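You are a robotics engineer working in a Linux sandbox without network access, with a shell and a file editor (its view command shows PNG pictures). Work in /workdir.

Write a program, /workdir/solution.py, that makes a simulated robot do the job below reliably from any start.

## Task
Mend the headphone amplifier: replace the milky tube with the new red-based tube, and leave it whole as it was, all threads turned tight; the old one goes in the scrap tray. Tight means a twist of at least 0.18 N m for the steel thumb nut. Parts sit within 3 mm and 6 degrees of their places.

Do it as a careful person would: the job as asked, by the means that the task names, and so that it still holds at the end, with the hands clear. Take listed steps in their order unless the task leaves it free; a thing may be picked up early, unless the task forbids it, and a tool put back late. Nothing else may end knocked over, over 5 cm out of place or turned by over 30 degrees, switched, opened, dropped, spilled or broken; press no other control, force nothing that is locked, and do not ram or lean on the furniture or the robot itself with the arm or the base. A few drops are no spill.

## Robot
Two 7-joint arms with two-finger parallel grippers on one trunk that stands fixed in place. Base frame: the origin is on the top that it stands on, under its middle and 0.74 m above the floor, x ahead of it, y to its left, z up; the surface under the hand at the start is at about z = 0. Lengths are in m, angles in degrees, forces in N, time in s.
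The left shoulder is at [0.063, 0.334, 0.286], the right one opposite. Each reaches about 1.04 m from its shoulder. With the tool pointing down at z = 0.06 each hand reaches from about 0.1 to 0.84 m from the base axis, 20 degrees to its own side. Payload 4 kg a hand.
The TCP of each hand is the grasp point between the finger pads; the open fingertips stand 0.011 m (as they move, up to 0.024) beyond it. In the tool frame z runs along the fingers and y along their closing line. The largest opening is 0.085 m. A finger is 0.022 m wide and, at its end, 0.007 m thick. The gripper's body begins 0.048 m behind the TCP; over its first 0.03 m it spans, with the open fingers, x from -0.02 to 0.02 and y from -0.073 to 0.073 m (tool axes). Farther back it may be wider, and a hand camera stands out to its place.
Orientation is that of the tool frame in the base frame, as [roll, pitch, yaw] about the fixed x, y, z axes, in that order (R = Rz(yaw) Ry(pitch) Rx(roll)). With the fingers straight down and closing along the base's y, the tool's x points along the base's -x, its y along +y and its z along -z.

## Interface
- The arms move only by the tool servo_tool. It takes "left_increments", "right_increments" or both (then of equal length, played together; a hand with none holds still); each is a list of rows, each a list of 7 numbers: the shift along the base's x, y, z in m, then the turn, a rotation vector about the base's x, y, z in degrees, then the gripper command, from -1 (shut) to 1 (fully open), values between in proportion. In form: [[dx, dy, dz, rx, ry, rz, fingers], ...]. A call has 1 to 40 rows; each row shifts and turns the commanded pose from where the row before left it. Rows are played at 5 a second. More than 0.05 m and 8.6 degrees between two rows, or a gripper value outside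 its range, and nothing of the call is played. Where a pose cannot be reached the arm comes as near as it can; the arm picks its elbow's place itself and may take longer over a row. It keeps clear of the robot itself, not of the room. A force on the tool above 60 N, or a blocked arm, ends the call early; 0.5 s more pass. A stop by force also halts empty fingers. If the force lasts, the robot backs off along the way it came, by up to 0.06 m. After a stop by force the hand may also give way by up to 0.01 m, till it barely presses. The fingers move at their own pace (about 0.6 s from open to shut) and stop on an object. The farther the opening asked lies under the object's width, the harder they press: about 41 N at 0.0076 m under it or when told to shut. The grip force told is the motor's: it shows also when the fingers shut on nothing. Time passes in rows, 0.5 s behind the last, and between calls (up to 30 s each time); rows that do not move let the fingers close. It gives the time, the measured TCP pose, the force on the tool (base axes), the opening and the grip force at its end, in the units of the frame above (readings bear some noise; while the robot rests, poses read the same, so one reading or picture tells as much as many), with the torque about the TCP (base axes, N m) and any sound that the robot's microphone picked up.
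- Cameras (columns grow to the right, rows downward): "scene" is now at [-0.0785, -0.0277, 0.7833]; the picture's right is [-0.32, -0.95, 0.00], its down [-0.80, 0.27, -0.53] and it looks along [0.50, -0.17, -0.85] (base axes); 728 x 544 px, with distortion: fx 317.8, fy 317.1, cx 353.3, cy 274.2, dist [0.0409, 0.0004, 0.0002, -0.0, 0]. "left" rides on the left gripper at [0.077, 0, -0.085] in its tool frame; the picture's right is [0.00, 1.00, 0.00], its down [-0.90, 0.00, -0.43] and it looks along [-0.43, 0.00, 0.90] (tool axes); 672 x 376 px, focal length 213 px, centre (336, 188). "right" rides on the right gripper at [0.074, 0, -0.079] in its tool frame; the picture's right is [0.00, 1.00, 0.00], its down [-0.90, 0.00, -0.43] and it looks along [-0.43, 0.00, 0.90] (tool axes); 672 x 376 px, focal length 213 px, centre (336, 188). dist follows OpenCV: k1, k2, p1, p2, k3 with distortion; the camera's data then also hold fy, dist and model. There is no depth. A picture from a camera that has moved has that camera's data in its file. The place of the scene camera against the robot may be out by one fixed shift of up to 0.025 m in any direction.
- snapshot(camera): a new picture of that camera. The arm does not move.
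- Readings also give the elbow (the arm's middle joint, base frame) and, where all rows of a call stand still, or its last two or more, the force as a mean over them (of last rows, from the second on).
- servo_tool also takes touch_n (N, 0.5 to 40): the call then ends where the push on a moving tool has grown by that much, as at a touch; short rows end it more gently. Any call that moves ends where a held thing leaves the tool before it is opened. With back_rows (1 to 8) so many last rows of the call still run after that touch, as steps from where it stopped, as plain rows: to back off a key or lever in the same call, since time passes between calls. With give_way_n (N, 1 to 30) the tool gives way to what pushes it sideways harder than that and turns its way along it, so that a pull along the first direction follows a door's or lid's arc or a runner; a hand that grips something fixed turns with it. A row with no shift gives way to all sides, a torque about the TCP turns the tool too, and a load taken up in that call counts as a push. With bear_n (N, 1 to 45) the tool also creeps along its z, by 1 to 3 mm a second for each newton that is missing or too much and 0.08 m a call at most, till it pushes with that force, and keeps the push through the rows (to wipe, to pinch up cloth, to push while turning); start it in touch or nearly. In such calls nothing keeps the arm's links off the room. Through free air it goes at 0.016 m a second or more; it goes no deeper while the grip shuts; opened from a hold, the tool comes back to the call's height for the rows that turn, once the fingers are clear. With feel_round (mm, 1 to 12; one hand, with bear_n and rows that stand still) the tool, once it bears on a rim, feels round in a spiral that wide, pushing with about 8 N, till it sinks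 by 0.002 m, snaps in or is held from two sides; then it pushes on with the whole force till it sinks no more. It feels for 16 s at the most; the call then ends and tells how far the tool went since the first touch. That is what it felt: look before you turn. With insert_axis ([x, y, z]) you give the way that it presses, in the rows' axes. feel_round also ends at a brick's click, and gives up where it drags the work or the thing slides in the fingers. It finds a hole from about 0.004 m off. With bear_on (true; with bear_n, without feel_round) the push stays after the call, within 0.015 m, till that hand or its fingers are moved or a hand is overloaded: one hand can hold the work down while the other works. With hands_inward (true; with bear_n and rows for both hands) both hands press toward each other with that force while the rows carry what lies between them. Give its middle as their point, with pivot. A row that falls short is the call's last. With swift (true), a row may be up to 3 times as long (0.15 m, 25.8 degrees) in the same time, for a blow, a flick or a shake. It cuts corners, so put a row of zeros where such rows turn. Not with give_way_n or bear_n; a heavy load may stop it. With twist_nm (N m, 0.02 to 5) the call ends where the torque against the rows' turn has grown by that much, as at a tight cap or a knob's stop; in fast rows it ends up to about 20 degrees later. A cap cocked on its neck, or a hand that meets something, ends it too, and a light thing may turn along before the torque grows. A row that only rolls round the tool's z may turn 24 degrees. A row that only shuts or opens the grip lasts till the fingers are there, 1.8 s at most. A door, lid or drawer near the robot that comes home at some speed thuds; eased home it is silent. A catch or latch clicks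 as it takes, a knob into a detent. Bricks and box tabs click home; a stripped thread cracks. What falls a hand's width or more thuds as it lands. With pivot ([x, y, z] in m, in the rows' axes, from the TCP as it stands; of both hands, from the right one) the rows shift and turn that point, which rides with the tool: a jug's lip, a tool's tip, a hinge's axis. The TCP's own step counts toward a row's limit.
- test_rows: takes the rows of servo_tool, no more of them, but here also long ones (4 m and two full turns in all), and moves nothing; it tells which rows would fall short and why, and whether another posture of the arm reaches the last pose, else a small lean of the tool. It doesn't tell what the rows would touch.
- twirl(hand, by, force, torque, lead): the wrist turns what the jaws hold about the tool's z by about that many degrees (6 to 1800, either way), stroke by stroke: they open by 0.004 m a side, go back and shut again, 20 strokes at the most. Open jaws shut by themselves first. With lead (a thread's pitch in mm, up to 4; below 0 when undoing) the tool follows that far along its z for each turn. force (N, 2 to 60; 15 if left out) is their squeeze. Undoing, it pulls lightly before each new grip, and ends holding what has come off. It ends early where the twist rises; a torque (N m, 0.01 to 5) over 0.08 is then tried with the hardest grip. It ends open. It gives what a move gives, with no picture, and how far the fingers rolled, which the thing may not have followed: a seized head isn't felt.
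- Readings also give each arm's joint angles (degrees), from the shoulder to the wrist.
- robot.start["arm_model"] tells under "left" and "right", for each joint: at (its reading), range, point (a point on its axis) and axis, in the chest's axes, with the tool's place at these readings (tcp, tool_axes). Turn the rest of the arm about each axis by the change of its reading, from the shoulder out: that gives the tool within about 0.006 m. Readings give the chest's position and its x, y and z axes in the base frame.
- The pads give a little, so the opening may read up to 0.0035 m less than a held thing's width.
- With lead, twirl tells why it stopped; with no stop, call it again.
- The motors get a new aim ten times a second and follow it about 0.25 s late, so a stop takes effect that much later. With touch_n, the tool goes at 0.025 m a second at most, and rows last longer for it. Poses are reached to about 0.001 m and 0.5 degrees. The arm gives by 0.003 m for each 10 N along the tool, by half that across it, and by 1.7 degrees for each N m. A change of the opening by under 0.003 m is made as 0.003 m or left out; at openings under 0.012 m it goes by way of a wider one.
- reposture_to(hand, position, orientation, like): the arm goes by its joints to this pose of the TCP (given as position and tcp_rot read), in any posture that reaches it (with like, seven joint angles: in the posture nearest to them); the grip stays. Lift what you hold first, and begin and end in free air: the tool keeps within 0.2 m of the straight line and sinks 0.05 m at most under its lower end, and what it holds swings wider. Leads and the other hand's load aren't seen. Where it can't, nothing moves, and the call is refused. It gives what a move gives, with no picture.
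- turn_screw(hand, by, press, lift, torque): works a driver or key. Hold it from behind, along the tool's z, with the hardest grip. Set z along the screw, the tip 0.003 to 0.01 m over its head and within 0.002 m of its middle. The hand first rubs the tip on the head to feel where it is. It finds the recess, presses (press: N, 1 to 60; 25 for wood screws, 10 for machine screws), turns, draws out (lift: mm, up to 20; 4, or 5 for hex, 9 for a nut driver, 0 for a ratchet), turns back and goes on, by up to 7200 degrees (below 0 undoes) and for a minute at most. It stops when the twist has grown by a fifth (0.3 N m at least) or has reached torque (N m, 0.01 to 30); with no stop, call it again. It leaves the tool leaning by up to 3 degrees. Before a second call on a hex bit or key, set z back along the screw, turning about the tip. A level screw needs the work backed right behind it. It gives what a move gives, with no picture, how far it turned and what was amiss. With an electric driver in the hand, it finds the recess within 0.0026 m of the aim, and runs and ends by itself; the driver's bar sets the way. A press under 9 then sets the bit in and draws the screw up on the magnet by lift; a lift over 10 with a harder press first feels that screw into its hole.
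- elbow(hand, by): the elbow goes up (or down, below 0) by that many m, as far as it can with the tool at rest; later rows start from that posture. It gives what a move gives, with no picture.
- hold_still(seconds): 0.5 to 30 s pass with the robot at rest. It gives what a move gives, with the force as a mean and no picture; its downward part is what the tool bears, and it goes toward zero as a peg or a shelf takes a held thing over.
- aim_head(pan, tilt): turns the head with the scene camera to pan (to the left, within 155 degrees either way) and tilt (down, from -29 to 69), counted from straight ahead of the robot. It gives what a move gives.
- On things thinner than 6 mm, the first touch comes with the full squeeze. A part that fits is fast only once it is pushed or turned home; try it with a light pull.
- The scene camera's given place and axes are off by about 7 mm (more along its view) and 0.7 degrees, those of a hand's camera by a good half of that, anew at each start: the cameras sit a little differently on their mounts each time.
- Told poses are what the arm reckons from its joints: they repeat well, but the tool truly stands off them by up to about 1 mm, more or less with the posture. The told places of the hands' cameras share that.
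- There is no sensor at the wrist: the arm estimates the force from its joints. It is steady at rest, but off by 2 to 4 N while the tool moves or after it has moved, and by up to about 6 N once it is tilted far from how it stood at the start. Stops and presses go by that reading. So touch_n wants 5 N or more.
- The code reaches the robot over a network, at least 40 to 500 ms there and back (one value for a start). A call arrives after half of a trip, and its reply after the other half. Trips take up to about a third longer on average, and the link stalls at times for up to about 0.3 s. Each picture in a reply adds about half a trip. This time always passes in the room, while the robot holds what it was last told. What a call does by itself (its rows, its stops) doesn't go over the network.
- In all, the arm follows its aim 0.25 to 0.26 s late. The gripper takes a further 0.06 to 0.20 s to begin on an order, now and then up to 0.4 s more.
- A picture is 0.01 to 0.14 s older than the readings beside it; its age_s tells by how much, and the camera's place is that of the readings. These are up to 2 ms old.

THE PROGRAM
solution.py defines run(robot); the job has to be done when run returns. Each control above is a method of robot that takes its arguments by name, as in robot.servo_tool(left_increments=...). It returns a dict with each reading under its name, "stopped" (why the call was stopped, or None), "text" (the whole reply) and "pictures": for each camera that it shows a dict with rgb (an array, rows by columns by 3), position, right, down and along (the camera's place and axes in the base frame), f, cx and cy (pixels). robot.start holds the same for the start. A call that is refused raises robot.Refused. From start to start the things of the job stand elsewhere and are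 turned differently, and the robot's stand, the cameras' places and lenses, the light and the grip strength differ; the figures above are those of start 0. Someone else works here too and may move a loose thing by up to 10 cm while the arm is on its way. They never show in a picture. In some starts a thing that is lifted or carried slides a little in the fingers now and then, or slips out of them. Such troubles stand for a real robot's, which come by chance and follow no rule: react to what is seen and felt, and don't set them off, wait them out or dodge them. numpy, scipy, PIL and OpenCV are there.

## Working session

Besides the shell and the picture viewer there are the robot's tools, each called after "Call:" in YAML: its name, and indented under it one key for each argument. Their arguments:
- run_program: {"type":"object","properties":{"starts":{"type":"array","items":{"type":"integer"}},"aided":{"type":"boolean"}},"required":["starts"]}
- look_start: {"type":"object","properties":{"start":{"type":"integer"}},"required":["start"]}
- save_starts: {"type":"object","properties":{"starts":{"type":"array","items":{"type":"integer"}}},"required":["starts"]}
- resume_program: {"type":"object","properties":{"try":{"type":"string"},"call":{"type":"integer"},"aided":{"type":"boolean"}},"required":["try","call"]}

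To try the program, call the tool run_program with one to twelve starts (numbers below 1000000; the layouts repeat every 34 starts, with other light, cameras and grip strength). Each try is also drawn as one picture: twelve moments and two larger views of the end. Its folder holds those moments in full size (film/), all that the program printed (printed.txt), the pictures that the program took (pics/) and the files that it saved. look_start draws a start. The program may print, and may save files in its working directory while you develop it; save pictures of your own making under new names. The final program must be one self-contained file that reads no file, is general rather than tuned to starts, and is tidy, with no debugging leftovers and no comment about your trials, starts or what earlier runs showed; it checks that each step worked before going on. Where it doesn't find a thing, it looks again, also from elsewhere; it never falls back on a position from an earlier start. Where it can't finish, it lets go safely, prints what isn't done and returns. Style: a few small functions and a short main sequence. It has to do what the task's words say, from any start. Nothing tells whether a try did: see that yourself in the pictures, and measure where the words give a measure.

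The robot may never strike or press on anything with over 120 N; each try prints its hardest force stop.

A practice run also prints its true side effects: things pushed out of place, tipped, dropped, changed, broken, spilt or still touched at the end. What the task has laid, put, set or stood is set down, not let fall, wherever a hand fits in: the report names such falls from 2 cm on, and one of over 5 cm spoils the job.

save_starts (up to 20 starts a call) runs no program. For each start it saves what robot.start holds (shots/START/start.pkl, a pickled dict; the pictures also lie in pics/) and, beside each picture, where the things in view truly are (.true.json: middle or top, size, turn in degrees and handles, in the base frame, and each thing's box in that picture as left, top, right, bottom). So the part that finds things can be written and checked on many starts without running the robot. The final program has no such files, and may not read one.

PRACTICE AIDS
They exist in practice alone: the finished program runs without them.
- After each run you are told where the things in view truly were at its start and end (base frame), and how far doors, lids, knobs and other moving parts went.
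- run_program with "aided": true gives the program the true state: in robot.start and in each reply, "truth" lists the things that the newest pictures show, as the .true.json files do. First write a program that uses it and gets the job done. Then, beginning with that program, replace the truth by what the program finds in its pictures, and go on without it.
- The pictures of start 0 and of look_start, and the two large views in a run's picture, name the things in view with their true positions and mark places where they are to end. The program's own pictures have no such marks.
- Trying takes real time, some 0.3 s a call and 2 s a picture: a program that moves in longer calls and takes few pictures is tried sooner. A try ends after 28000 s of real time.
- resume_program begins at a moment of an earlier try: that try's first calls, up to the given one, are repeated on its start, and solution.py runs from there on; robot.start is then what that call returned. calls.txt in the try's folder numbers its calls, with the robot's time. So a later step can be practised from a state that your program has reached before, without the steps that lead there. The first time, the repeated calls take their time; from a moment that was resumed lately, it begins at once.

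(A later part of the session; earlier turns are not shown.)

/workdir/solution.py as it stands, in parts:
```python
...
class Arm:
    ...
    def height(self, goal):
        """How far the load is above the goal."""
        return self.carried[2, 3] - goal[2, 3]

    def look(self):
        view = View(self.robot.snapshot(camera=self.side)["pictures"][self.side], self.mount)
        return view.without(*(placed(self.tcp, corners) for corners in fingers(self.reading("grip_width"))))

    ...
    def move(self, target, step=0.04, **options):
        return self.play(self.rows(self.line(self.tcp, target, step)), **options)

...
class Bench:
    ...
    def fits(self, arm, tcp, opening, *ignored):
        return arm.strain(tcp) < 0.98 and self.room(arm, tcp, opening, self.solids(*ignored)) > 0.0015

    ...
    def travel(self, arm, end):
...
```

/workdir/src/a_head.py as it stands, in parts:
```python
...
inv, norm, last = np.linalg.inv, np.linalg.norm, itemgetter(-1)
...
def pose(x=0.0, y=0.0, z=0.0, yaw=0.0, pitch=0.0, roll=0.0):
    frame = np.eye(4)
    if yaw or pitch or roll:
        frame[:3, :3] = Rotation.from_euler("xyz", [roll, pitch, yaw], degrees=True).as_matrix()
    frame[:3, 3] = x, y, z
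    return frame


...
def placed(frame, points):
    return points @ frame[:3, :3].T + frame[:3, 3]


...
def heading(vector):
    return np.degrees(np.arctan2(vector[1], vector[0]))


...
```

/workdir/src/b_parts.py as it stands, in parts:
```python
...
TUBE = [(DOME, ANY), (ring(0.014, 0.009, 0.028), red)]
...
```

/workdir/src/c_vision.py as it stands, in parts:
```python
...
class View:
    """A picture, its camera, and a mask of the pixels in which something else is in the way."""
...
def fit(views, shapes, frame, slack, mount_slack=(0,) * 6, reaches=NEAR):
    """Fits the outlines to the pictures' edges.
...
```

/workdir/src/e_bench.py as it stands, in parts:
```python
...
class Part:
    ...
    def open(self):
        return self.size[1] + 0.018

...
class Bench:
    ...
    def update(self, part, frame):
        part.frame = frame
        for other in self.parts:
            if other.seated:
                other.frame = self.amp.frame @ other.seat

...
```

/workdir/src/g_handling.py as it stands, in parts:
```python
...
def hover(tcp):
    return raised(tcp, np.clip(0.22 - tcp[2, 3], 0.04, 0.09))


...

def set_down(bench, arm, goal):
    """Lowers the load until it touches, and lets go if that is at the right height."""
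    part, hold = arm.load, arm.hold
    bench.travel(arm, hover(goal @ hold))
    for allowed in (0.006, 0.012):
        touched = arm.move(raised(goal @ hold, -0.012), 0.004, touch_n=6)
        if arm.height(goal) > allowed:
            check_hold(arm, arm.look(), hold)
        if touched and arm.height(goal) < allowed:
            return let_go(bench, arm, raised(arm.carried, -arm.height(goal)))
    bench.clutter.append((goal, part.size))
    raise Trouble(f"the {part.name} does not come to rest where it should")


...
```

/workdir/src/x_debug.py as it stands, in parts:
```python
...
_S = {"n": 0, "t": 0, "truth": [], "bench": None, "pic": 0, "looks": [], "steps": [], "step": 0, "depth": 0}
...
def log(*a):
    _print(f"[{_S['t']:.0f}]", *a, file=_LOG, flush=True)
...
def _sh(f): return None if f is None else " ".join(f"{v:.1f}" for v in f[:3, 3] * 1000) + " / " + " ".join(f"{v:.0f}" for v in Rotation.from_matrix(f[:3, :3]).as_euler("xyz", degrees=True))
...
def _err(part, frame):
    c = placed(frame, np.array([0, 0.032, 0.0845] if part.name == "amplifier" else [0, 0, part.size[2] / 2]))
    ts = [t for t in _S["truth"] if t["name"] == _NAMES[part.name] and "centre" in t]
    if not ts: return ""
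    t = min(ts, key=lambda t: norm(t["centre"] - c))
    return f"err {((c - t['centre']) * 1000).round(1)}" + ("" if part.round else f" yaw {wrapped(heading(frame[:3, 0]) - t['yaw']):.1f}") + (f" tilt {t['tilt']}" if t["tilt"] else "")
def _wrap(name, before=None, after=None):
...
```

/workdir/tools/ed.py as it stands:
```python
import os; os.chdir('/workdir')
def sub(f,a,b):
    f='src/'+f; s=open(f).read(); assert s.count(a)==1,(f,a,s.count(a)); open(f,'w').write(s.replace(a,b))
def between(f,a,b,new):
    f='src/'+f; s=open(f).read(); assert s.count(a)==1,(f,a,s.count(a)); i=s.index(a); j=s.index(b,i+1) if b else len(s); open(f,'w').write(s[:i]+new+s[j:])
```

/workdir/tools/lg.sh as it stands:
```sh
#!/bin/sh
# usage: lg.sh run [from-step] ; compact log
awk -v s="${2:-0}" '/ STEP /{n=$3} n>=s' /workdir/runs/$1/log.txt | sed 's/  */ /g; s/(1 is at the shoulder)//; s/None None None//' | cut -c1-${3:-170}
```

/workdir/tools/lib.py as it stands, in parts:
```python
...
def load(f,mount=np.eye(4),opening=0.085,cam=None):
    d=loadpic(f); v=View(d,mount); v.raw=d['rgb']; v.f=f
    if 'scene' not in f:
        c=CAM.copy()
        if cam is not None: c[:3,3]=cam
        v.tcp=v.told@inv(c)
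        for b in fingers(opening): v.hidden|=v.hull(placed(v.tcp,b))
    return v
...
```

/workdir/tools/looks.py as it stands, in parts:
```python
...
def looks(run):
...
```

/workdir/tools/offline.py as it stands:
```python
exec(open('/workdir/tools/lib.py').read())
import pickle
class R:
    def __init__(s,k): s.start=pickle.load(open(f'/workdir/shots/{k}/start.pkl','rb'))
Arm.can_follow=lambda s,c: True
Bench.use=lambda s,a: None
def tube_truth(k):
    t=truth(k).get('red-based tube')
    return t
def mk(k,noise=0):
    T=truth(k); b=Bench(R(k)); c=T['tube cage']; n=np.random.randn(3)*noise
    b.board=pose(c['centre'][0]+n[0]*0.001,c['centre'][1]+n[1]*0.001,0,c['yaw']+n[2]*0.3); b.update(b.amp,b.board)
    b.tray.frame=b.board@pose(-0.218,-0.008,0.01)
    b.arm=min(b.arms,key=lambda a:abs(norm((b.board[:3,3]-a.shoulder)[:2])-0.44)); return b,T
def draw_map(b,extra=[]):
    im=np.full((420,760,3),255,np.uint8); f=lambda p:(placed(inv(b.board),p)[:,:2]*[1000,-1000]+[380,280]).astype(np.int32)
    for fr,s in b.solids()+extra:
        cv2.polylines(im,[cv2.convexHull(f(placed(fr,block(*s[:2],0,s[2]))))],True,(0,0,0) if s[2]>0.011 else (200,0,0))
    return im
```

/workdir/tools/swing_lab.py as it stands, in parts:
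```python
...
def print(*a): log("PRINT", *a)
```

```bash
cd /workdir && cat src/h_main.py src/x_debug.py
```

```text
# ---------------------------------------------------------------- the job

def in_words(function):
    return function.__name__.replace("_", " ")


def bring(bench, part, goals):
    """Takes the part and brings it to one of the goals, or to a better place to start from."""
    plans = ((arm, aim, plan(bench, arm, part, aim, *how)) for arm, aim, *how in choices(bench, part, goals))
    arm, aim, found = next(filter(last, plans), (None, None, None))
    if found is None:
        raise Trouble(f"there is no way to move the {part.name}")
    goal, hold = found
    take(bench, arm, part, hold)
    if aim is in_its_seat:
        check_hold(arm, arm.look(), arm.hold, 0)
    elif part.seated and part in bench.nuts:
        unscrew(bench, arm, part)
        arm.hold = hold
    part.seated = False
    arm.move(raised(arm.tcp, 0.025), 0.004)
    if aim is not in_its_seat:
        set_down(bench, arm, goal)
    else:
        (start_thread if part in bench.nuts else put_in)(bench, arm, goal)


def unload(bench):
    """Leaves what the hand holds in its seat, or else sets it down on the mat or right below."""
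    arm = bench.busy
    if arm is None or arm.load is None:
        return
    if arm.load.seated:
        return let_go(bench, arm, arm.load.frame)
    found = plan(bench, arm, arm.load, on_the_mat)
    if found:
        return set_down(bench, arm, found[0])
    arm.move(raised(arm.tcp, -arm.carried[2, 3]), 0.005, touch_n=8)
    let_go(bench, arm, arm.carried)


def arrived(bench, part, goals):
    """Looks for the part, and tells whether it is at one of the goals."""
    for thing in [bench.tray] * (goals is in_the_tray) + [part]:
        if thing.other_ways_up or not (locate(bench, bench.busy, thing) and thing.upright):
            find(bench, thing)
    if goals is in_its_seat or part.seated:
        return part.seated and goals is in_its_seat
    balls = part.balls(part.frame)
    if goals is in_the_tray:
        return (abs(placed(inv(bench.tray.frame), balls[:, :3].mean(0))[:2]) < [0.052, 0.038]).all()
    return part.upright and gap(balls, bench.kept_free(part)) > 0.001


def transfer(bench, part, goals):
    """Brings the part to one of the goals, and starts over after a mishap."""
    for attempt in range(12):
        try:
            unload(bench)
            if attempt and arrived(bench, part, goals):
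                return
            bring(bench, part, goals)
        except (Trouble, bench.robot.Refused) as trouble:
            print("Trying again:", trouble)
    raise Trouble(f"the {part.name} could not be put {in_words(goals)}")


def stand_the_new_tube_up(bench):
    find_new_tube(bench, survey(bench))
    transfer(bench, bench.new, on_the_mat)


def open_the_amplifier(bench):
    bench.cage_spot, _ = plan(bench, bench.arm, bench.cage, on_the_mat) or (None, None)
    for part in (*bench.nuts, bench.cage, bench.bar, bench.shield):
        transfer(bench, part, on_the_mat)


def scrap_the_milky_tube(bench):
    find(bench, bench.tray)
    transfer(bench, bench.old, in_the_tray)


def put_the_new_tube_in(bench):
    transfer(bench, bench.new, in_its_seat)


def close_the_amplifier(bench):
    for part in (bench.shield, bench.bar, bench.cage):
        transfer(bench, part, in_its_seat)


def screw_both_nuts_tight(bench):
    loose = []
    for nut in bench.nuts:
        transfer(bench, nut, in_its_seat)
        if not tighten(bench, nut):
            loose.append(f"the {nut.name} does not get tight")
    if loose:
        raise Trouble(" and ".join(loose))


def run(robot):
    bench = Bench(robot)
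    to_do = [stand_the_new_tube_up, open_the_amplifier, scrap_the_milky_tube,
             put_the_new_tube_in, close_the_amplifier, screw_both_nuts_tight]
    try:
        while to_do:
            to_do[0](bench)
            del to_do[0]
        print("Done: the new tube is in, both thumb nuts are tight and the milky tube lies in the scrap tray.")
    except (Trouble, robot.Refused) as trouble:
        print(f"Stopped: {trouble}. Not done: {', '.join(map(in_words, to_do))}.")
    with suppress(Trouble, robot.Refused):
        unload(bench)
    with suppress(Trouble, robot.Refused):
        bench.use(None)


# ================================================================ development hooks
import time as _time, traceback as _tb, pickle as _pickle, warnings as _w, copy as _copy, os as _os
_w.simplefilter("ignore")
np.set_printoptions(precision=4, suppress=True, linewidth=200)
_LOG = open("log.txt", "w")
_S = {"n": 0, "t": 0, "truth": [], "bench": None, "pic": 0, "looks": [], "steps": [], "step": 0, "depth": 0}
_RESUME = None
_STOP = 99
def log(*a):
    _print(f"[{_S['t']:.0f}]", *a, file=_LOG, flush=True)
_STD = ('time_s', 'left_', 'right_', 'chest', 'head pan', 'left joints', 'right joints', 'truth', 'every row')
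def _state(b):
    if b is None: return None
    things = [b.amp] + b.parts
    return dict(board=b.board, cage_spot=b.cage_spot, clutter=list(b.clutter), arm=b.arm and b.arm.side, busy=b.busy and b.busy.side,
                parts={p.name: (p.frame, p.seated) for p in things},
                arms={a.side: dict(mount=a.mount, opening=a.opening, load=a.load and a.load.name, hold=a.hold,
                                   reply={k: v for k, v in a.reply.items() if k.startswith(("left_", "right_"))}) for a in b.arms})
def _restore(b, s):
    by = {p.name: p for p in [b.amp] + b.parts}; arms = {a.side: a for a in b.arms}
    b.board, b.cage_spot, b.arm, b.busy = s["board"], s["cage_spot"], arms.get(s["arm"]), arms.get(s["busy"])
    b.clutter = s.get("clutter", [])
    for n, (f, seated) in s["parts"].items(): by[n].frame, by[n].seated = f, seated
    for side, d in s["arms"].items():
        a = arms[side]; a.mount, a.opening, a.load, a.hold, a.reply = d["mount"], d["opening"], by.get(d["load"]), d["hold"], d["reply"]
class _Proxy:
    def __init__(s, r): s._r = r; s.start = r.start; s.Refused = r.Refused
    def __getattr__(s, name):
        def call(**k):
            r = getattr(s._r, name)(**k); _S["n"] += 1; _S["t"] = r.get("time_s", _S["t"])
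            if name == "snapshot":
                _S["truth"] = r.get("truth", []); _S["pic"] += 1
                _S["looks"].append(dict(camera=k["camera"], t=_S["t"], truth=_S["truth"], state=_state(_S["bench"]), where=[f.name for f in _tb.extract_stack() if f.name not in ("g", "call", "look")][-3:]))
            b = _S["bench"]; arm = b and b.busy
            if arm and arm.load and arm.hold is not None and f"{arm.side}_position" in r:
                c = placed(pose(*r[f"{arm.side}_position"], *r[f"{arm.side}_tcp_rot"][::-1]) @ inv(arm.hold), np.array([0, 0, arm.load.size[2] / 2]))
                ts = [t for t in r.get("truth", []) if t["name"] == _NAMES[arm.load.name] and "centre" in t]
                if ts:
                    t = min(ts, key=lambda t: norm(t["centre"] - c)); d = (t["centre"] - c) * 1000
                    if norm(d - _S.get("d", 0)) > 3 and _S.get("dn", 0) < 400:
                        _S["d"], _S["dn"] = d, _S.get("dn", 0) + 1; log("   slide", name, arm.load.name, d.round(), "tilt", t["tilt"], "z", round(c[2], 3))
            else: _S["d"] = 0
            extra = [l[:160] for l in r["text"].split("\n") if not l.startswith(_STD) and name != "snapshot" and "asked" not in l]
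            if extra and (name, extra[0][:70]) != _S.get("said") and name != "elbow":
                _S["said"] = name, extra[0][:70]
                h = "left" if "left_increments" in k or k.get("hand") == "left" else "right"
                log("   !", name, extra, r.get(h + "_position"), r.get(h + "_ft_force"), r.get(h + "_grip_width"))
            return r
        return call
_NAMES = {"amplifier": "headphone amplifier", "scrap tray": "scrap tray", "cage": "tube cage", "retainer bar": "retainer bar", "shield": "tube shield",
          "milky tube": "milky tube", "new tube": "red-based tube", "left thumb nut": "steel thumb nut", "right thumb nut": "steel thumb nut"}
def _sh(f): return None if f is None else " ".join(f"{v:.1f}" for v in f[:3, 3] * 1000) + " / " + " ".join(f"{v:.0f}" for v in Rotation.from_matrix(f[:3, :3]).as_euler("xyz", degrees=True))
def _loc(f): return None if f is None else _sh(inv(_S["bench"].board) @ f)
def _err(part, frame):
    c = placed(frame, np.array([0, 0.032, 0.0845] if part.name == "amplifier" else [0, 0, part.size[2] / 2]))
    ts = [t for t in _S["truth"] if t["name"] == _NAMES[part.name] and "centre" in t]
    if not ts: return ""
    t = min(ts, key=lambda t: norm(t["centre"] - c))
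    return f"err {((c - t['centre']) * 1000).round(1)}" + ("" if part.round else f" yaw {wrapped(heading(frame[:3, 0]) - t['yaw']):.1f}") + (f" tilt {t['tilt']}" if t["tilt"] else "")
def _wrap(name, before=None, after=None):
    if name not in globals(): return
    f = globals()[name]
    def g(*a, **k):
        if _RESUME and _S["step"] < _RESUME[0]: return None
        if before: before(*a, **k)
        t = _time.process_time(); r = f(*a, **k)
        if after: after(r, _time.process_time() - t, *a, **k)
        return r
    globals()[name] = g
def _cpu(dt): return f"cpu {dt:.1f}" if dt > 1 else ""
def _fit_after(r, dt, views, shapes, frame, *a, **k):
    b = _S["bench"]
    if len(views) > 1: log("survey", len(views), _sh(r[0]), _sh(r[1]), round(r[2], 2))
_wrap("fit", after=_fit_after)
_wrap("check_hold", after=lambda r, dt, arm, *a, **k: log(f"     #{_S['pic']} held", arm.load.name, "d", _sh(inv(arm.hold)), _err(arm.load, arm.carried), "w", arm.reading("grip_width")))
_wrap("standing", after=lambda r, dt, b, v, part, *a: log(f"     #{_S['pic']} standing", part.name, f"sup {r[1]:.2f}", _loc(r[0]), _err(part, r[0]), _cpu(dt)))
_wrap("refit_tube", after=lambda r, dt, b, v, t, f: r[1] > 0.2 and log(f"     #{_S['pic']} tube", f"{r[1]:.2f}", _loc(r[0]), _err(t, r[0])))
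_wrap("plan", after=lambda r, dt, b, arm, part, goals, most=0, holds=top_holds: log("  plan", arm.side, part.name, goals.__name__, most, holds.__name__[:5], None if r is None else _loc(r[0]) + " hold " + _sh(r[1]), _cpu(dt)))
_wrap("take", after=lambda r, dt, b, arm, part, hold: log("  took", arm.reading("grip_width"), arm.reading("finger_force"), "q", arm.reading("joint angles").round(), "F", arm.reading("ft_force")))
_wrap("let_go", before=lambda b, arm, frame: log("  let go", arm.load.name, _loc(arm.tcp @ inv(arm.hold)), "F", arm.reading("ft_force"), "w", arm.reading("grip_width")))
_wrap("twists", after=lambda r, dt, arm: log("   twist", f"mean {np.mean(r):.2f} top {np.mean(r[-2:]):.2f}"))
_wrap("comes_free", after=lambda r, dt, arm: log("   free?", r, round(arm.tcp[2, 3], 4), arm.reading("ft_force")))
_move = Arm.move
def _logged_move(arm, target, step=0.04, **k):
    start = arm.tcp; r = _move(arm, target, step, **k)
    if k and arm.load: log("   push", r, "from", _sh(inv(_S["bench"].amp.frame) @ start @ inv(arm.hold)), "to", _sh(inv(_S["bench"].amp.frame) @ arm.tcp @ inv(arm.hold)), "F", arm.reading("ft_force"))
    return r
Arm.move = _logged_move
def _step(name):
    if name not in globals(): return
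    f = globals()[name]
    def g(bench, *a, **k):
        if _S["depth"]: return f(bench, *a, **k)
        _S["step"] += 1
        if _S["step"] > _STOP: raise Trouble("practice stop")
        if _RESUME:
            if _S["step"] < _RESUME[0]: return []
            if _S["step"] == _RESUME[0]: _restore(bench, _pickle.loads(_RESUME[1]))
        _S["steps"].append((_S["step"], _S["t"], _state(bench), _S["n"]))
        log("STEP", _S["step"], name, *[p.name for p in a if isinstance(p, Part)]); _S["depth"] = 1
        try: return f(bench, *a, **k)
        finally: _S["depth"] = 0
    globals()[name] = g
for _n in ("survey", "find_new_tube", "stand_up", "tighten", "find", "transfer", "inspect"): _step(_n)
_print = print
def print(*a):
    log("PRINT", *a)
    if a[0] != "twist" and not a[0].startswith("Done"): _print(*[str(x)[:70] for x in a[a[0].startswith("Trying"):]])
_Bench = Bench
def Bench(robot):
    _S["bench"] = _Bench(robot); return _S["bench"]
_run = run
def run(robot):
    try:
        _run(_Proxy(robot))
    except Exception:
        log(_tb.format_exc()); _print(_tb.format_exc()[-200:])
    _S["steps"].append((99, _S["t"], _state(_S["bench"])))
    _pickle.dump({k: _S[k] for k in ("looks", "steps")}, open("state.pkl", "wb"))
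    _print("end", _S["step"], "cpu", round(_time.process_time()))
```

```bash
cd /workdir && tools/lg.sh 058_start5 3 200 | head -50; cat tools/swings.py; cat tools/swing_lab.py; ls runs | tail -30
```

```text
[130] STEP 3 transfer new tube
[130] plan left new tube on_the_mat 0.85 tippi None 
[130] plan right new tube on_the_mat 0.85 tippi -215.0 175.0 10.0 / 0 0 -120 hold -13.0 0.0 57.1 / 180 -50 0 cpu 2.0
[142] #13 tube 0.40 401.1 -94.3 14.6 / 178 89 -110 err [ 1.1 -4.1 -0.1] tilt 92
[153] took 0.026 35.4 q [-35. 48. 8. 123. 14. 49. 13.] F [1.4 0.1 2.5]
[155] slide servo_tool new tube [ 3. -1. 0.] tilt 92 z 0.038
[158] slide servo_tool new tube [ 3. -1. -13.] tilt 76 z 0.244
[165] slide servo_tool new tube [-10. 6. 3.] tilt 15 z 0.235
[173] push True from -213.8 174.9 100.6 / 0 -0 -120 to -215.4 175.0 7.7 / 0 -0 -120 F [ 0.2 -0.8 -0.7]
[173] let go new tube -215.4 175.0 7.7 / 0 -0 -120 F [ 0.2 -0.8 -0.7] w 0.0256
[177] ! servo_tool ['heard: thud, thud'] [0.3702, 0.1078, 0.2203] [0.9, 0.1, -0.8] 0.0444
[266] PRINT Trying again: the new tube was not found
[356] PRINT Trying again: the new tube was not found
[443] PRINT Trying again: the new tube was not found
[531] PRINT Trying again: the new tube was not found
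[618] PRINT Trying again: the new tube was not found
[706] PRINT Trying again: the new tube was not found
[796] PRINT Trying again: the new tube was not found
[885] PRINT Trying again: the new tube was not found
[974] PRINT Trying again: the new tube was not found
[1064] PRINT Trying again: the new tube was not found
[1152] PRINT Trying again: the new tube was not found
[1152] PRINT Stopped: the new tube could not be put on the mat. Not done: stand the new tube up, open the amplifier, scrap the milky tube, put the new tube in, close the amplifier, screw both nuts tig
exec(open('/workdir/tools/fallen.py').read())
def swings():
    out=[]
    for s in (4,10,12,14,19,21):
        run=f'060_start{s}'; D=pickle.load(open(f'/workdir/runs/{run}/data.pkl','rb')); Ls=looks(run)
        for d in D:
            L=Ls[d['pic']-1]; t=tr(L,'new tube')
            if t is not None: out.append((L,t,d))
    return out


# ================================================================ pictures of the tube in slanted holds
_rng = np.random.default_rng()
def open_the_amplifier(bench):
    part, data = bench.new, []
    for k in range(40):
        if len(data) >= 14: break
        along = _rng.choice([_rng.uniform(0.038, 0.056), _rng.uniform(0.017, 0.03)], p=[0.75, 0.25])
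        lean, back, yaw = _rng.uniform(28, 76), _rng.uniform(0.012, 0.024), _rng.choice([0, 180])
        arm = bench.arms[_rng.integers(2)] if k % 4 == 3 else bench.busy
        spins = list(_rng.permutation(np.arange(0, 360, 30)))
        holds = lambda b, a, p: first_that_fit(b, a, p, ([crosswise(along, s, lean, 0, yaw, back)] for s in spins))
        here = lambda b, p: [[p.frame]]
        found = plan(bench, arm, part, here, 0.9, holds)
        if not found: continue
        try:
            take(bench, arm, part, found[1]); start = arm.tcp
            arm.move(raised(arm.tcp, 0.01), 0.004); arm.move(hover(start), 0.02)
            arm.look(); data.append(dict(pic=_S["pic"], along=along, lean=lean, back=back, yaw=yaw, hold=arm.hold))
            arm.move(raised(start, 0.01), 0.02); arm.move(start, 0.003)
            let_go(bench, arm, part.frame)
        except Trouble as e:
            log("LAB", e); unload(bench)
        _pickle.dump(data, open("data.pkl", "wb"))
        if not arrived(bench, part, on_the_mat): transfer(bench, part, on_the_mat)
    raise Trouble("lab over")
def print(*a): log("PRINT", *a)
055_start82
055_start83
056_start78
057_start84
057_start85
057_start86
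057_start87
057_start88
057_start89
057_start90
057_start91
057_start92
057_start93
057_start94
057_start95
058_start0
058_start1
058_start10
058_start2
058_start3
058_start4
058_start5
058_start7
059_start5
060_start10
060_start12
060_start14
060_start19
060_start21
060_start4
```

View /workdir/runs/059_start5/pics/081_right.png

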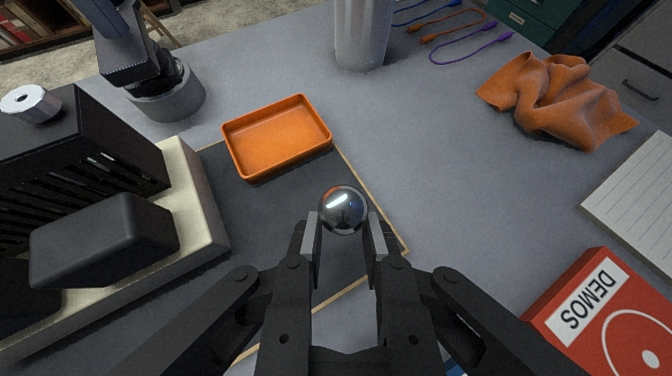

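```bash
cd /workdir && cat tools/fallen.py | head -60; cat tools/looks.py; nproc; python3 - <<'E'
import pickle
D=pickle.load(open('/tmp/sw.pkl','rb'))
print(len(D), type(D[0]), [type(x) for x in D[0]]); L,t,d=D[0]; print(L.keys() if hasattr(L,'keys') else dir(L)); print(t); print(d)
E
```

```text
exec(open('/workdir/tools/looks.py').read())
import collections
def samples(runs,name,per=3):
    out=[]
    for run in runs:
        cnt=collections.Counter()
        for L in looks(run):
            if L.camera=='scene' or L.state is None or L.state['board'] is None or 'locate' not in ' '.join(L.where): continue
            if any(a['load'] for a in L.state['arms'].values()): continue
            for t in L.truth:
                if t['name']==name and 'centre' in t:
                    names=[n for n in L.state['parts'] if _NAMES[n]==name and not L.state['parts'][n][1]]
                    if not names: continue
                    n=min(names,key=lambda n:norm(L.state['parts'][n][0][:2,3]-t['centre'][:2]))
                    if norm(L.state['parts'][n][0][:2,3]-t['centre'][:2])>0.1: continue
                    if any(L.state['parts'][m][1] and norm(L.state['parts'][m][0][:2,3]-t['centre'][:2])<0.01 for m in L.state['parts'] if _NAMES[m]==name): continue
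                    a=L.state['arms'][L.camera]['reply']; 
                    if norm(np.array(a[L.camera+'_position'][:2])-t['centre'][:2])>0.16: continue
                    key=(tuple(np.round(t['centre'],2)),t['tilt']//20)
                    pk=(key,tuple(np.round(a[L.camera+'_position'],2)),round(a[L.camera+'_tcp_rot'][2]/20))
                    if cnt[pk] or cnt[key]>=per: continue
                    cnt[key]+=1; cnt[pk]+=1; out.append((L,n,t))
    return out
RUNS=[f'048_start{s}' for s in (0,1,2,3,4,10,11,12)]+['047_start42','047_start45']
def crop(L,t,half=40,size=160):
    b,arm,v=setup(L); p=v.pixels(np.array([t['centre']]))[0]
    im=cv2.getRectSubPix(v.raw[:,:,::-1].copy(),(2*half,2*half),(float(p[0]),float(p[1])))
    return label(cv2.resize(im,(size,size),interpolation=cv2.INTER_CUBIC),f'{L.run[9:]}/{L.n} t{t["tilt"]}')
exec(open('/workdir/tools/offline.py').read())
import warnings; warnings.simplefilter('ignore')
_src=open('/workdir/src/x_debug.py').read()
exec(_src[_src.index('def _restore'):_src.index('class _Proxy')]); exec(_src[_src.index('_NAMES ='):_src.index('def _sh(')])
class Look: pass
_start=R(0)
def looks(run):
    d=f'/workdir/runs/{run}'; S=pickle.load(open(d+'/state.pkl','rb'))
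    files=[f for f in sorted(glob.glob(d+'/pics/*.png'),key=lambda f:int(f.split('/')[-1].split('_')[0])) if not f.split('/')[-1].startswith('000_')]
    snaps=[l.split()[0] for l in open(d+'/calls.txt') if 'snapshot' in l]
    byn={int(f.split('/')[-1].split('_')[0]):f for f in files}
    out=[]
    for i,(l,f) in enumerate(zip(S['looks'],files)):
        L=Look(); L.n=i+1; L.run=run; L.f=f; L.__dict__.update(l); out.append(L)
    if len(files)!=len(S['looks']): print('!!',run,len(files),len(S['looks']))
    return out
def setup(L):
    b=Bench(_start); _restore(b,L.state); d=loadpic(L.f)
    if L.camera=='scene': v=View(d); arm=None
    else:
        arm=b.arms[L.camera=='right']; v=View(d,arm.mount)
        for c in fingers(arm.reading('grip_width')): v.hidden|=v.hull(placed(arm.tcp,c))
    v.raw=d['rgb']; return b,arm,v
def tr(L,name,near=None):
    ts=[t for t in L.truth if t['name']==_NAMES.get(name,name) and 'centre' in t]
    if not ts: return None
    return min(ts,key=lambda t:norm(t['centre']-near)) if near is not None else ts[0]
def label(im,t):
    cv2.putText(im,t,(3,14),0,0.5,(0,255,255),1); return im
def grid(ims,cols,out='/tmp/o.png'):
    ims=list(ims)+[0*ims[0]]*(-len(ims)%cols); cv2.imwrite(out,np.vstack([np.hstack(ims[i:i+cols]) for i in range(0,len(ims),cols)]))
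def state(run,step=99):
    S=pickle.load(open(f'/workdir/runs/{run}/state.pkl','rb')); s=[x for x in S['steps'] if x[0]==step][0][2]
    b=Bench(_start); _restore(b,s); return b
def why(b,arm,tcp,opening=0.05,*ign):
    balls=hand_balls(opening); balls[:,:3]=placed(tcp,balls[:,:3]); j=arm.joints(tcp)
    return f"{show(inv(b.board)@tcp).round()} gap {gap(balls,b.solids(*ign))*1000:.1f} low {(balls[:,2]-balls[:,3]).min()*1000:.0f} q {j.round()}"
2
84 <class 'tuple'> [<class 'str'>, <class 'int'>, <class 'bool'>, <class 'dict'>, <class 'dict'>, <class 'numpy.ndarray'>, <class 'numpy.ndarray'>, <class 'dict'>]Traceback (most recent call last):
  File "<stdin>", line 3, in <module>
ValueError: too many values to unpack (expected 3)
```

```bash
cd /workdir && cat tools/offline.py | head -30; python3 - <<'E'
import pickle, numpy as np
np.set_printoptions(precision=4,suppress=True)
D=pickle.load(open('/tmp/sw.pkl','rb'))
for x in D[0]: print(type(x), (x if not isinstance(x,dict) else {k:(v if not hasattr(v,'shape') else v.shape) for k,v in list(x.items())[:12]}))
E
```

```text
exec(open('/workdir/tools/lib.py').read())
import pickle
class R:
    def __init__(s,k): s.start=pickle.load(open(f'/workdir/shots/{k}/start.pkl','rb'))
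Arm.can_follow=lambda s,c: True
Bench.use=lambda s,a: None
def tube_truth(k):
    t=truth(k).get('red-based tube')
    return t
def mk(k,noise=0):
    T=truth(k); b=Bench(R(k)); c=T['tube cage']; n=np.random.randn(3)*noise
    b.board=pose(c['centre'][0]+n[0]*0.001,c['centre'][1]+n[1]*0.001,0,c['yaw']+n[2]*0.3); b.update(b.amp,b.board)
    b.tray.frame=b.board@pose(-0.218,-0.008,0.01)
    b.arm=min(b.arms,key=lambda a:abs(norm((b.board[:3,3]-a.shoulder)[:2])-0.44)); return b,T
def draw_map(b,extra=[]):
    im=np.full((420,760,3),255,np.uint8); f=lambda p:(placed(inv(b.board),p)[:,:2]*[1000,-1000]+[380,280]).astype(np.int32)
    for fr,s in b.solids()+extra:
        cv2.polylines(im,[cv2.convexHull(f(placed(fr,block(*s[:2],0,s[2]))))],True,(0,0,0) if s[2]>0.011 else (200,0,0))
    return im
<class 'str'> 060_start4
<class 'int'> 13
<class 'bool'> False
<class 'dict'> {'name': 'red-based tube', 'centre': [0.424, -0.396, 0.135], 'size': [0.029, 0.029, 0.071], 'yaw': 137.0, 'tilt': 1, 'foot_top_z': [0.099, 0.171]}
<class 'dict'> {'pic': 13, 'along': (), 'lean': 39.21617450034672, 'back': 0.01855335987405554, 'yaw': (), 'hold': (4, 4)}
<class 'numpy.ndarray'> [[-0.7499  0.263   0.607   0.4081]
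 [ 0.208   0.9648 -0.1611 -0.3914]
 [-0.628   0.0054 -0.7782  0.1531]
 [ 0.      0.      0.      1.    ]]
<class 'numpy.ndarray'> [[-0.6745  0.4976  0.5454 -0.0101]
 [ 0.386   0.8674 -0.3141  0.0056]
 [-0.6293 -0.0014 -0.7771  0.0536]
 [ 0.      0.      0.      1.    ]]
<class 'dict'> {'told': (4, 4), 'mount': (4, 4), 'focal': (2,), 'centre': (2,), 'bend': (0, 0), 'rgb': (376, 672, 3), 'hidden': (376, 672), 'busy': (376, 672), 'raw': (376, 672, 3)}
```

```bash
cd /workdir && cat > /tmp/sw2.py <<'E'
exec(open('/workdir/tools/looks.py').read())
import sys, time
D=pickle.load(open('/tmp/sw.pkl','rb'))
def mkview(d):
    v=View.__new__(View); v.__dict__.update(d); return v
P=pose(z=0.017)
def est(view,tcp,hold,bias=0.06,swings=(0,-12,12,-24,24),slides=(0,0.006,0.012),shapes=TUBE):
    def fitted(slide,swing):
        pivot=tcp@P
        sh=[(placed(inv(pivot)@tcp@inv(hold),c),t) for c,t in shapes]
        f,_,s=fit([view],sh,pivot@pose(z=slide,pitch=swing),(0.004,0.002,0.004,0,6,0))
        return f@inv(pivot)@tcp@inv(hold), s
    r={(sl,sw):fitted(sl,sw) for sl in slides for sw in swings}
    return r
rng=np.random.default_rng(0); out=[]
for run,pic,helper,t,d,tcp,hold,vd in D:
    v=mkview(vd)
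    true=pose(*t['centre'][:2],t['foot_top_z'][0],heading((tcp@inv(hold))[:3,0]))
    for sw,sl in ((0,0),(15,0.008),(-15,0.008),(15,0.0),(-15,0.0)):
        nom=inv(P@pose(z=sl,pitch=sw)@inv(P))@inv(tcp)@true   # tube in tool frame before the mishap
        h=inv(nom) if (sw,sl)!=(0,0) else hold
        r=est(v,tcp,h)
        ax=tcp[:3,1]; side=np.cross(ax,[0,0,1])
        res={k:(np.degrees(np.arcsin(f[:3,2]@side)),s,(f[:3,3]-true[:3,3])*1000) for k,(f,s) in r.items()}
        out.append((run,pic,helper,d['yaw'],d['lean'],d['along'],sw,sl,res))
pickle.dump(out,open('/tmp/sw2.pkl','wb'))
E
time python3 /tmp/sw2.py && cat > /tmp/sw3.py <<'E'
import pickle, numpy as np
O=pickle.load(open('/tmp/sw2.pkl','rb'))
for bias in (0,0.05,0.1,0.15):
  for yaw in (0,180):
    row=[]
    for case in ((0,0),(15,0.008),(-15,0.008),(15,0.0),(-15,0.0)):
        e=[]
        for run,pic,helper,y,lean,along,sw,sl,res in O:
            if y!=yaw or (sw,sl)!=case: continue
            k=max(res,key=lambda k:res[k][1]+bias*(k==(0,0)))
            e.append(abs(res[k][0]))
        e=np.array(e); row.append(f"{case}: med {np.median(e):.1f} >6:{(e>6).sum()} >10:{(e>10).sum()}/{len(e)}")
    print(bias,yaw,' | '.join(row))
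E
python3 /tmp/sw3.py
```

```text
0 0 (0, 0): med 1.4 >6:9 >10:9/42 | (15, 0.008): med 2.6 >6:4 >10:0/42 | (-15, 0.008): med 2.9 >6:7 >10:1/42 | (15, 0.0): med 2.8 >6:11 >10:3/42 | (-15, 0.0): med 2.6 >6:7 >10:4/42
0 180 (0, 0): med 1.8 >6:6 >10:2/42 | (15, 0.008): med 1.6 >6:3 >10:0/42 | (-15, 0.008): med 1.7 >6:2 >10:0/42 | (15, 0.0): med 2.1 >6:6 >10:0/42 | (-15, 0.0): med 2.2 >6:6 >10:2/42
0.05 0 (0, 0): med 1.1 >6:4 >10:4/42 | (15, 0.008): med 2.6 >6:4 >10:1/42 | (-15, 0.008): med 2.9 >6:7 >10:1/42 | (15, 0.0): med 2.8 >6:11 >10:3/42 | (-15, 0.0): med 2.6 >6:7 >10:4/42
0.05 180 (0, 0): med 1.8 >6:2 >10:0/42 | (15, 0.008): med 1.8 >6:5 >10:1/42 | (-15, 0.008): med 1.8 >6:2 >10:0/42 | (15, 0.0): med 3.1 >6:8 >10:1/42 | (-15, 0.0): med 2.7 >6:12 >10:4/42
0.1 0 (0, 0): med 1.0 >6:2 >10:2/42 | (15, 0.008): med 2.7 >6:5 >10:2/42 | (-15, 0.008): med 2.9 >6:7 >10:1/42 | (15, 0.0): med 2.8 >6:11 >10:3/42 | (-15, 0.0): med 2.8 >6:9 >10:6/42
0.1 180 (0, 0): med 1.9 >6:1 >10:0/42 | (15, 0.008): med 2.3 >6:9 >10:3/42 | (-15, 0.008): med 1.9 >6:4 >10:1/42 | (15, 0.0): med 4.6 >6:13 >10:4/42 | (-15, 0.0): med 4.5 >6:19 >10:8/42
0.15 0 (0, 0): med 0.6 >6:0 >10:0/42 | (15, 0.008): med 2.7 >6:8 >10:5/42 | (-15, 0.008): med 2.9 >6:7 >10:1/42 | (15, 0.0): med 2.8 >6:13 >10:5/42 | (-15, 0.0): med 2.8 >6:9 >10:6/42
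0.15 180 (0, 0): med 1.8 >6:0 >10:0/42 | (15, 0.008): med 3.0 >6:12 >10:6/42 | (-15, 0.008): med 2.0 >6:6 >10:4/42 | (15, 0.0): med 4.8 >6:15 >10:5/42 | (-15, 0.0): med 7.7 >6:25 >10:15/42
real	2m49.323s
user	2m48.149s
sys	0m1.310s
```

```bash
cd /workdir && cat > /tmp/sw4.py <<'E'
exec(open('/workdir/tools/looks.py').read())
D=pickle.load(open('/tmp/sw.pkl','rb'))
def mkview(d):
    v=View.__new__(View); v.__dict__.update(d); return v
P=pose(z=0.017)
def est(view,tcp,hold,slack):
    pivot=tcp@P
    sh=[(placed(inv(pivot)@tcp@inv(hold),c),t) for c,t in TUBE]
    def fitted(slide,swing):
        f,_,s=fit([view],sh,pivot@pose(z=slide,pitch=swing),slack)
        return heading((inv(pivot)@f)[[2,0],2]), s
    return {(sl,sw):fitted(sl,sw) for sl in (0,0.006,0.012) for sw in (0,-15,15)}
out=[]
for run,pic,helper,t,d,tcp,hold,vd in D:
    v=mkview(vd)
    true=pose(*t['centre'][:2],t['foot_top_z'][0],heading((tcp@inv(hold))[:3,0]))
    # the mishap: a slide along what was down at the pick-up, and the far end droops
    T=inv(tcp)@true                      # tube in the tool frame
    down=T[:3,:3]@(-hold[:3,3]*[1,1,0]); down/=norm(down)
    droop=np.sign(np.cross(T[:3,2]*np.sign(0.033-d['along']),down)[1])
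    for sw,sl in ((0,0),(15,0.009),(20,0.011),(8,0.006)):
        M=pose(*down*sl)@P@pose(pitch=sw*droop)@inv(P)
        h=inv(inv(M)@T) if sw else hold
        out.append((run,pic,helper,d['yaw'],d['lean'],d['along'],sw*droop,sl,[est(v,tcp,h,s) for s in ((0.004,0.002,0.004,0,6,0),(0.003,0.001,0.003,0,3,0))]))
pickle.dump(out,open('/tmp/sw4.pkl','wb'))
E
time python3 /tmp/sw4.py && cat > /tmp/sw5.py <<'E'
import pickle, numpy as np
O=pickle.load(open('/tmp/sw4.pkl','rb'))
for m in (0,1):
 for bias in (0.05,0.1,0.15):
  for yaw in (0,180):
    row=[]
    for case in (0,8,15,20):
        e=[]
        for run,pic,helper,y,lean,along,sw,sl,res in O:
            if y!=yaw or abs(sw)!=case: continue
            res=res[m]
            k=max(res,key=lambda k:res[k][1]+bias*(k==(0,0)))
            e.append(abs(sw-np.clip(res[k][0],-9,9)))
        e=np.array(e); row.append(f"{case}: med {np.median(e):.1f} max {e.max():.0f} >6:{(e>6).sum()} >12:{(e>12).sum()}/{len(e)}")
    print(m,bias,yaw,' | '.join(row))
E
python3 /tmp/sw5.py
```

```text
0 0.05 0 0: med 1.2 max 9 >6:4 >12:0/42 | 8: med 1.1 max 10 >6:8 >12:0/42 | 15: med 6.0 max 24 >6:3 >12:3/42 | 20: med 11.0 max 29 >6:42 >12:11/42
0 0.05 180 0: med 1.7 max 9 >6:1 >12:0/42 | 8: med 1.6 max 11 >6:5 >12:0/42 | 15: med 6.0 max 17 >6:8 >12:5/42 | 20: med 11.0 max 29 >6:42 >12:11/42
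0 0.1 0 0: med 1.0 max 9 >6:2 >12:0/42 | 8: med 1.6 max 10 >6:9 >12:0/42 | 15: med 6.0 max 17 >6:4 >12:4/42 | 20: med 11.0 max 22 >6:42 >12:14/42
0 0.1 180 0: med 1.7 max 6 >6:0 >12:0/42 | 8: med 2.4 max 11 >6:6 >12:0/42 | 15: med 6.0 max 17 >6:12 >12:7/42 | 20: med 11.0 max 29 >6:42 >12:12/42
0 0.15 0 0: med 0.6 max 4 >6:0 >12:0/42 | 8: med 1.6 max 10 >6:9 >12:0/42 | 15: med 6.0 max 19 >6:6 >12:6/42 | 20: med 11.0 max 22 >6:42 >12:15/42
0 0.15 180 0: med 1.7 max 6 >6:0 >12:0/42 | 8: med 2.6 max 13 >6:8 >12:1/42 | 15: med 6.0 max 17 >6:14 >12:7/42 | 20: med 11.0 max 26 >6:42 >12:18/42
1 0.05 0 0: med 0.5 max 9 >6:2 >12:0/42 | 8: med 1.0 max 9 >6:9 >12:0/42 | 15: med 6.0 max 24 >6:3 >12:3/42 | 20: med 11.0 max 29 >6:42 >12:11/42
1 0.05 180 0: med 0.6 max 9 >6:1 >12:0/42 | 8: med 4.1 max 10 >6:9 >12:0/42 | 15: med 6.0 max 24 >6:7 >12:7/42 | 20: med 11.0 max 29 >6:42 >12:14/42
1 0.1 0 0: med 0.4 max 9 >6:1 >12:0/42 | 8: med 1.0 max 9 >6:11 >12:0/42 | 15: med 6.0 max 16 >6:4 >12:4/42 | 20: med 11.0 max 21 >6:42 >12:14/42
1 0.1 180 0: med 0.6 max 2 >6:0 >12:0/42 | 8: med 4.8 max 10 >6:10 >12:0/42 | 15: med 6.0 max 16 >6:9 >12:9/42 | 20: med 13.0 max 22 >6:42 >12:21/42
1 0.15 0 0: med 0.4 max 4 >6:0 >12:0/42 | 8: med 1.7 max 9 >6:12 >12:0/42 | 15: med 6.0 max 18 >6:5 >12:5/42 | 20: med 11.0 max 22 >6:42 >12:16/42
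1 0.15 180 0: med 0.6 max 2 >6:0 >12:0/42 | 8: med 5.2 max 10 >6:13 >12:0/42 | 15: med 6.0 max 16 >6:14 >12:14/42 | 20: med 17.9 max 22 >6:42 >12:23/42
real	4m31.171s
user	4m27.832s
sys	0m1.866s
```

```bash
cd /workdir && python3 - <<'E'
exec(open('tools/ed.py').read())
sub('g_handling.py','''def set_down(bench, arm, goal):
    """Lowers the load until it touches, and lets go if that is at the right height."""
    part, hold = arm.load, arm.hold
    bench.travel(arm, hover(goal @ hold))
    for allowed''','''def allow_for_swing(bench, arm, goal):
    """Straightens a tube that swung in the fingers while it was tipped up, though never by enough to topple it."""
    def fitted(slide, swing):
        frame, _, support = fit([view], shapes, arm.tcp @ pivot @ pose(z=slide, pitch=swing), (0.003, 0.001, 0.003, 0, 3, 0))
        return heading((inv(arm.tcp) @ frame)[[2, 0], 2]), support + 0.05 * (slide == swing == 0)

    view, pivot = arm.look(), pose(z=0.017)
    shapes = [(placed(inv(arm.hold @ pivot), corners), tone) for corners, tone in TUBE]
    swing, _ = max((fitted(*start) for start in product((0, 0.006, 0.012), (0, -15, 15))), key=last)
    hold = arm.hold @ pivot @ pose(pitch=-np.clip(swing, -9, 9)) @ inv(pivot)
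    if abs(swing) > 3 and bench.fits(arm, goal @ hold, arm.load.open, arm.load):
        arm.hold = hold
        arm.move(hover(goal @ hold), 0.02)


def set_down(bench, arm, goal):
    """Lowers the load until it touches, and lets go if that is at the right height."""
    bench.travel(arm, hover(goal @ arm.hold))
    if arm.load.shapes is TUBE and not arm.load.upright and goal[2, 2] > 0.99:
        allow_for_swing(bench, arm, goal)
    part, hold = arm.load, arm.hold
    for allowed''')
sub('x_debug.py','''_wrap("twists"''','''_wrap("allow_for_swing", before=lambda b, arm, goal: _S.update(h0=arm.hold), after=lambda r, dt, b, arm, goal: log("   swing", _sh(inv(_S["h0"]) @ arm.hold), _err(arm.load, arm.carried)))
_wrap("twists"''')
E
cat tools/resume.py; python3 tools/resume.py 058_start5 3; sed -i 's/^_STOP = 99/_STOP = 3/' solution.py; grep -n "^_STOP" solution.py
```

```text
import sys,pickle,subprocess
run,step=sys.argv[1],int(sys.argv[2])
S=pickle.load(open(f'/workdir/runs/{run}/state.pkl','rb')); s=[x for x in S['steps'] if x[0]==step][0]
subprocess.run('/workdir/tools/build.sh')
t=open('/workdir/solution.py').read().replace('_RESUME = None',f'_RESUME = ({int(sys.argv[3]) if len(sys.argv)>3 else step}, {pickle.dumps(s[2])!r})')
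open('/workdir/solution.py','w').write(t)
calls=[l.split() for l in open(f'/workdir/runs/{run}/calls.txt')]
print('call',[c for c in calls if float(c[1])<=s[1]+0.051][-1], s[1], s[3:])
1484 solution.py
call ['42', '130.4', 's', 'servo_tool'] 130.4 (43,)
1371:_STOP = 3
```

Call:
resume_program:
  try: "058_start5"
  call: 42
  aided: true

```text
start 5: the program ran to its end; ended at 202 s after 26 calls; force stops 0; side effects: none; picture: runs/061_start5/film.png
truly, at the start (base frame, m): tube shield middle [0.183, -0.1, 0.097], turned -90.0 degrees; tube cage middle [0.183, -0.1, 0.105], turned -90.0 degrees; output tube middle [0.183, -0.058, 0.096], turned -90.0 degrees; steel thumb nut middle [0.183, -0.028, 0.158], turned -90.0 degrees; steel thumb nut middle [0.183, -0.172, 0.158], turned -90.0 degrees; scrap top [0.175, 0.118, 0.014], turned -90.0 degrees; amp leaflet middle [0.538, -0.54, 0.133], turned -90.0 degrees; blue tape carton middle [0.565, 0.16, 0.009], turned -93.0 degrees; yellow band t-shirt middle [0.273, -0.665, 0.035], its own corners (two of the hem, then the upper outer ends) [[0.193, -0.659, 0.002], [0.272, -0.639, 0.001], [0.291, -0.763, 0.001], [0.213, -0.592, 0.003]], the middle of its top edge [0.366, -0.717, 0.002], 18% lying open; headphone amplifier middle [0.215, -0.1, 0.085], turned -90.0 degrees; black project board middle [0.26, -0.1, 0.011], turned -90.0 degrees
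truly, at the end (base frame, m): tube shield middle [0.183, -0.1, 0.097], turned -90.0 degrees; tube cage middle [0.183, -0.1, 0.105], turned -90.0 degrees; red-based tube middle [0.347, 0.121, 0.046], turned 141.0 degrees; steel thumb nut middle [0.183, -0.028, 0.158], turned -90.0 degrees; steel thumb nut middle [0.183, -0.172, 0.158], turned -90.0 degrees; scrap top [0.175, 0.118, 0.014], turned -90.0 degrees; yellow band t-shirt middle [0.273, -0.665, 0.035], its own corners (two of the hem, then the upper outer ends) [[0.193, -0.659, 0.002], [0.272, -0.639, 0.001], [0.291, -0.763, 0.001], [0.213, -0.592, 0.003]], the middle of its top edge [0.366, -0.717, 0.002], 18% lying open; small brown tray middle [0.098, -0.768, 0.009], turned -90.0 degrees; blue patch plug middle [0.02, 0.607, 0.006], turned 0.0 degrees; orange patch lead middle [0.07, 0.563, 0.003]; blue patch plug middle [-0.02, 0.607, 0.006], turned 0.0 degrees; blue patch lead middle [0.0, 0.507, 0.003]; orange patch plug middle [0.05, 0.463, 0.006], turned 0.0 degrees; orange cloth middle [0.31, 0.534, 0.018], its own corners [[0.297, 0.542, 0.001], [0.24, 0.448, 0.002], [0.333, 0.529, 0.003], [0.354, 0.663, -0.001]], 29% lying open; white patch lead middle [-0.07, 0.562, 0.003]; white patch plug middle [-0.05, 0.463, 0.006], turned 0.0 degrees
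Stopped: practice stop. Not done: open the amplifier, scrap the milky 
end 4 cpu 5
```

```bash
cd /workdir && tools/lg.sh 061_start5 3 200 | head -30
```

```text
[0] STEP 3 transfer new tube
[0] plan left new tube on_the_mat 0.85 tippi None 
[0] plan right new tube on_the_mat 0.85 tippi -215.0 175.0 10.0 / 0 0 -120 hold -13.0 0.0 57.1 / 180 -50 0 cpu 1.7
[140] #1 tube 0.39 401.1 -95.2 14.7 / 178 89 -110 err [ 0.2 -4. -0.1] tilt 92
[148] took 0.026 35.3 q [-35. 48. 8. 123. 14. 48. 12.] F [ 0.5 1. -0.6]
[150] slide servo_tool new tube [ 4. -1. 0.] tilt 92 z 0.039
[152] slide servo_tool new tube [ 4. -2. -12.] tilt 80 z 0.244
[160] slide servo_tool new tube [-10. 7. 4.] tilt 11 z 0.234
[163] slide servo_tool new tube [-9. 5. 1.] tilt 2 z 0.136
[163] swing 2.7 -0.0 0.2 / -0 -9 0 err [ 9. -6.5 -4.3] tilt 11
[169] push True from -214.6 175.0 100.2 / 0 0 -120 to -215.2 174.3 8.6 / 0 -0 -120 F [ 0. -1.1 -0.3]
[169] let go new tube -215.2 174.3 8.6 / 0 -0 -120 F [ 0. -1.1 -0.3] w 0.0256
[172] #3 tube 0.25 -217.1 176.3 10.0 / 0 0 90 err [12.5 -4.2 -0.5]
[194] plan left cage on_the_mat 0 top_h 115.0 160.0 10.0 / 0 0 -0 hold 0.0 0.0 86.0 / 180 0 0 
[194] PRINT Stopped: practice stop. Not done: open the amplifier, scrap the milky tube, put the new tube in, close the amplifier, screw both nuts tight.
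```

```bash
cd /workdir && python3 - <<'E'
exec(open('tools/ed.py').read())
between('g_handling.py','def allow_for_swing','def set_down','''def allow_for_swing(bench, arm, goal):
    """Straightens a tube that slid and swung in the fingers while it was tipped up, though never by enough to topple it."""
    def fitted(slide, swing):
        frame, _, support = fit([view], shapes, arm.tcp @ pivot @ pose(z=slide, pitch=swing), (0.003, 0.001, 0.003, 0, 3, 0))
        return inv(arm.tcp @ pivot) @ frame, support + 0.05 * (slide == swing == 0)

    view, pivot = arm.look(), pose(z=0.017)
    shapes = [(placed(inv(arm.hold @ pivot), corners), tone) for corners, tone in TUBE]
    change, _ = max((fitted(*start) for start in product((0, 0.006, 0.012), (0, -15, 15))), key=last)
    swing = np.clip(heading(change[[2, 0], 2]), -9, 9)
    hold = arm.hold @ pivot @ inv(pivot @ pose(*change[:3, 3], pitch=swing))
    if abs(swing) > 3 and bench.fits(arm, goal @ hold, arm.load.open, arm.load):
        arm.hold = hold
        arm.move(hover(goal @ hold), 0.02)


''')
E
grep -n -A32 "def allow_for_swing" src/g_handling.py; python3 tools/resume.py 058_start5 3; sed -i 's/^_STOP = 99/_STOP = 3/' solution.py
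```

```text
201:def allow_for_swing(bench, arm, goal):
202-    """Straightens a tube that slid and swung in the fingers while it was tipped up, though never by enough to topple it."""
203-    def fitted(slide, swing):
204-        frame, _, support = fit([view], shapes, arm.tcp @ pivot @ pose(z=slide, pitch=swing), (0.003, 0.001, 0.003, 0, 3, 0))
205-        return inv(arm.tcp @ pivot) @ frame, support + 0.05 * (slide == swing == 0)
206-
207-    view, pivot = arm.look(), pose(z=0.017)
208-    shapes = [(placed(inv(arm.hold @ pivot), corners), tone) for corners, tone in TUBE]
209-    change, _ = max((fitted(*start) for start in product((0, 0.006, 0.012), (0, -15, 15))), key=last)
210-    swing = np.clip(heading(change[[2, 0], 2]), -9, 9)
211-    hold = arm.hold @ pivot @ inv(pivot @ pose(*change[:3, 3], pitch=swing))
212-    if abs(swing) > 3 and bench.fits(arm, goal @ hold, arm.load.open, arm.load):
213-        arm.hold = hold
214-        arm.move(hover(goal @ hold), 0.02)
215-
216-
217-def set_down(bench, arm, goal):
218-    """Lowers the load until it touches, and lets go if that is at the right height."""
219-    bench.travel(arm, hover(goal @ arm.hold))
220-    if arm.load.shapes is TUBE and not arm.load.upright and goal[2, 2] > 0.99:
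221-        allow_for_swing(bench, arm, goal)
222-    part, hold = arm.load, arm.hold
223-    for allowed in (0.006, 0.012):
224-        touched = arm.move(raised(goal @ hold, -0.012), 0.004, touch_n=6)
225-        if arm.height(goal) > allowed:
226-            check_hold(arm, arm.look(), hold)
227-        if touched and arm.height(goal) < allowed:
228-            return let_go(bench, arm, raised(arm.carried, -arm.height(goal)))
229-    bench.clutter.append((goal, part.size))
230-    raise Trouble(f"the {part.name} does not come to rest where it should")
231-
232-
233-def line_up(bench, arm, seat, height, hold, radius=0):
1485 solution.py
call ['42', '130.4', 's', 'servo_tool'] 130.4 (43,)
```

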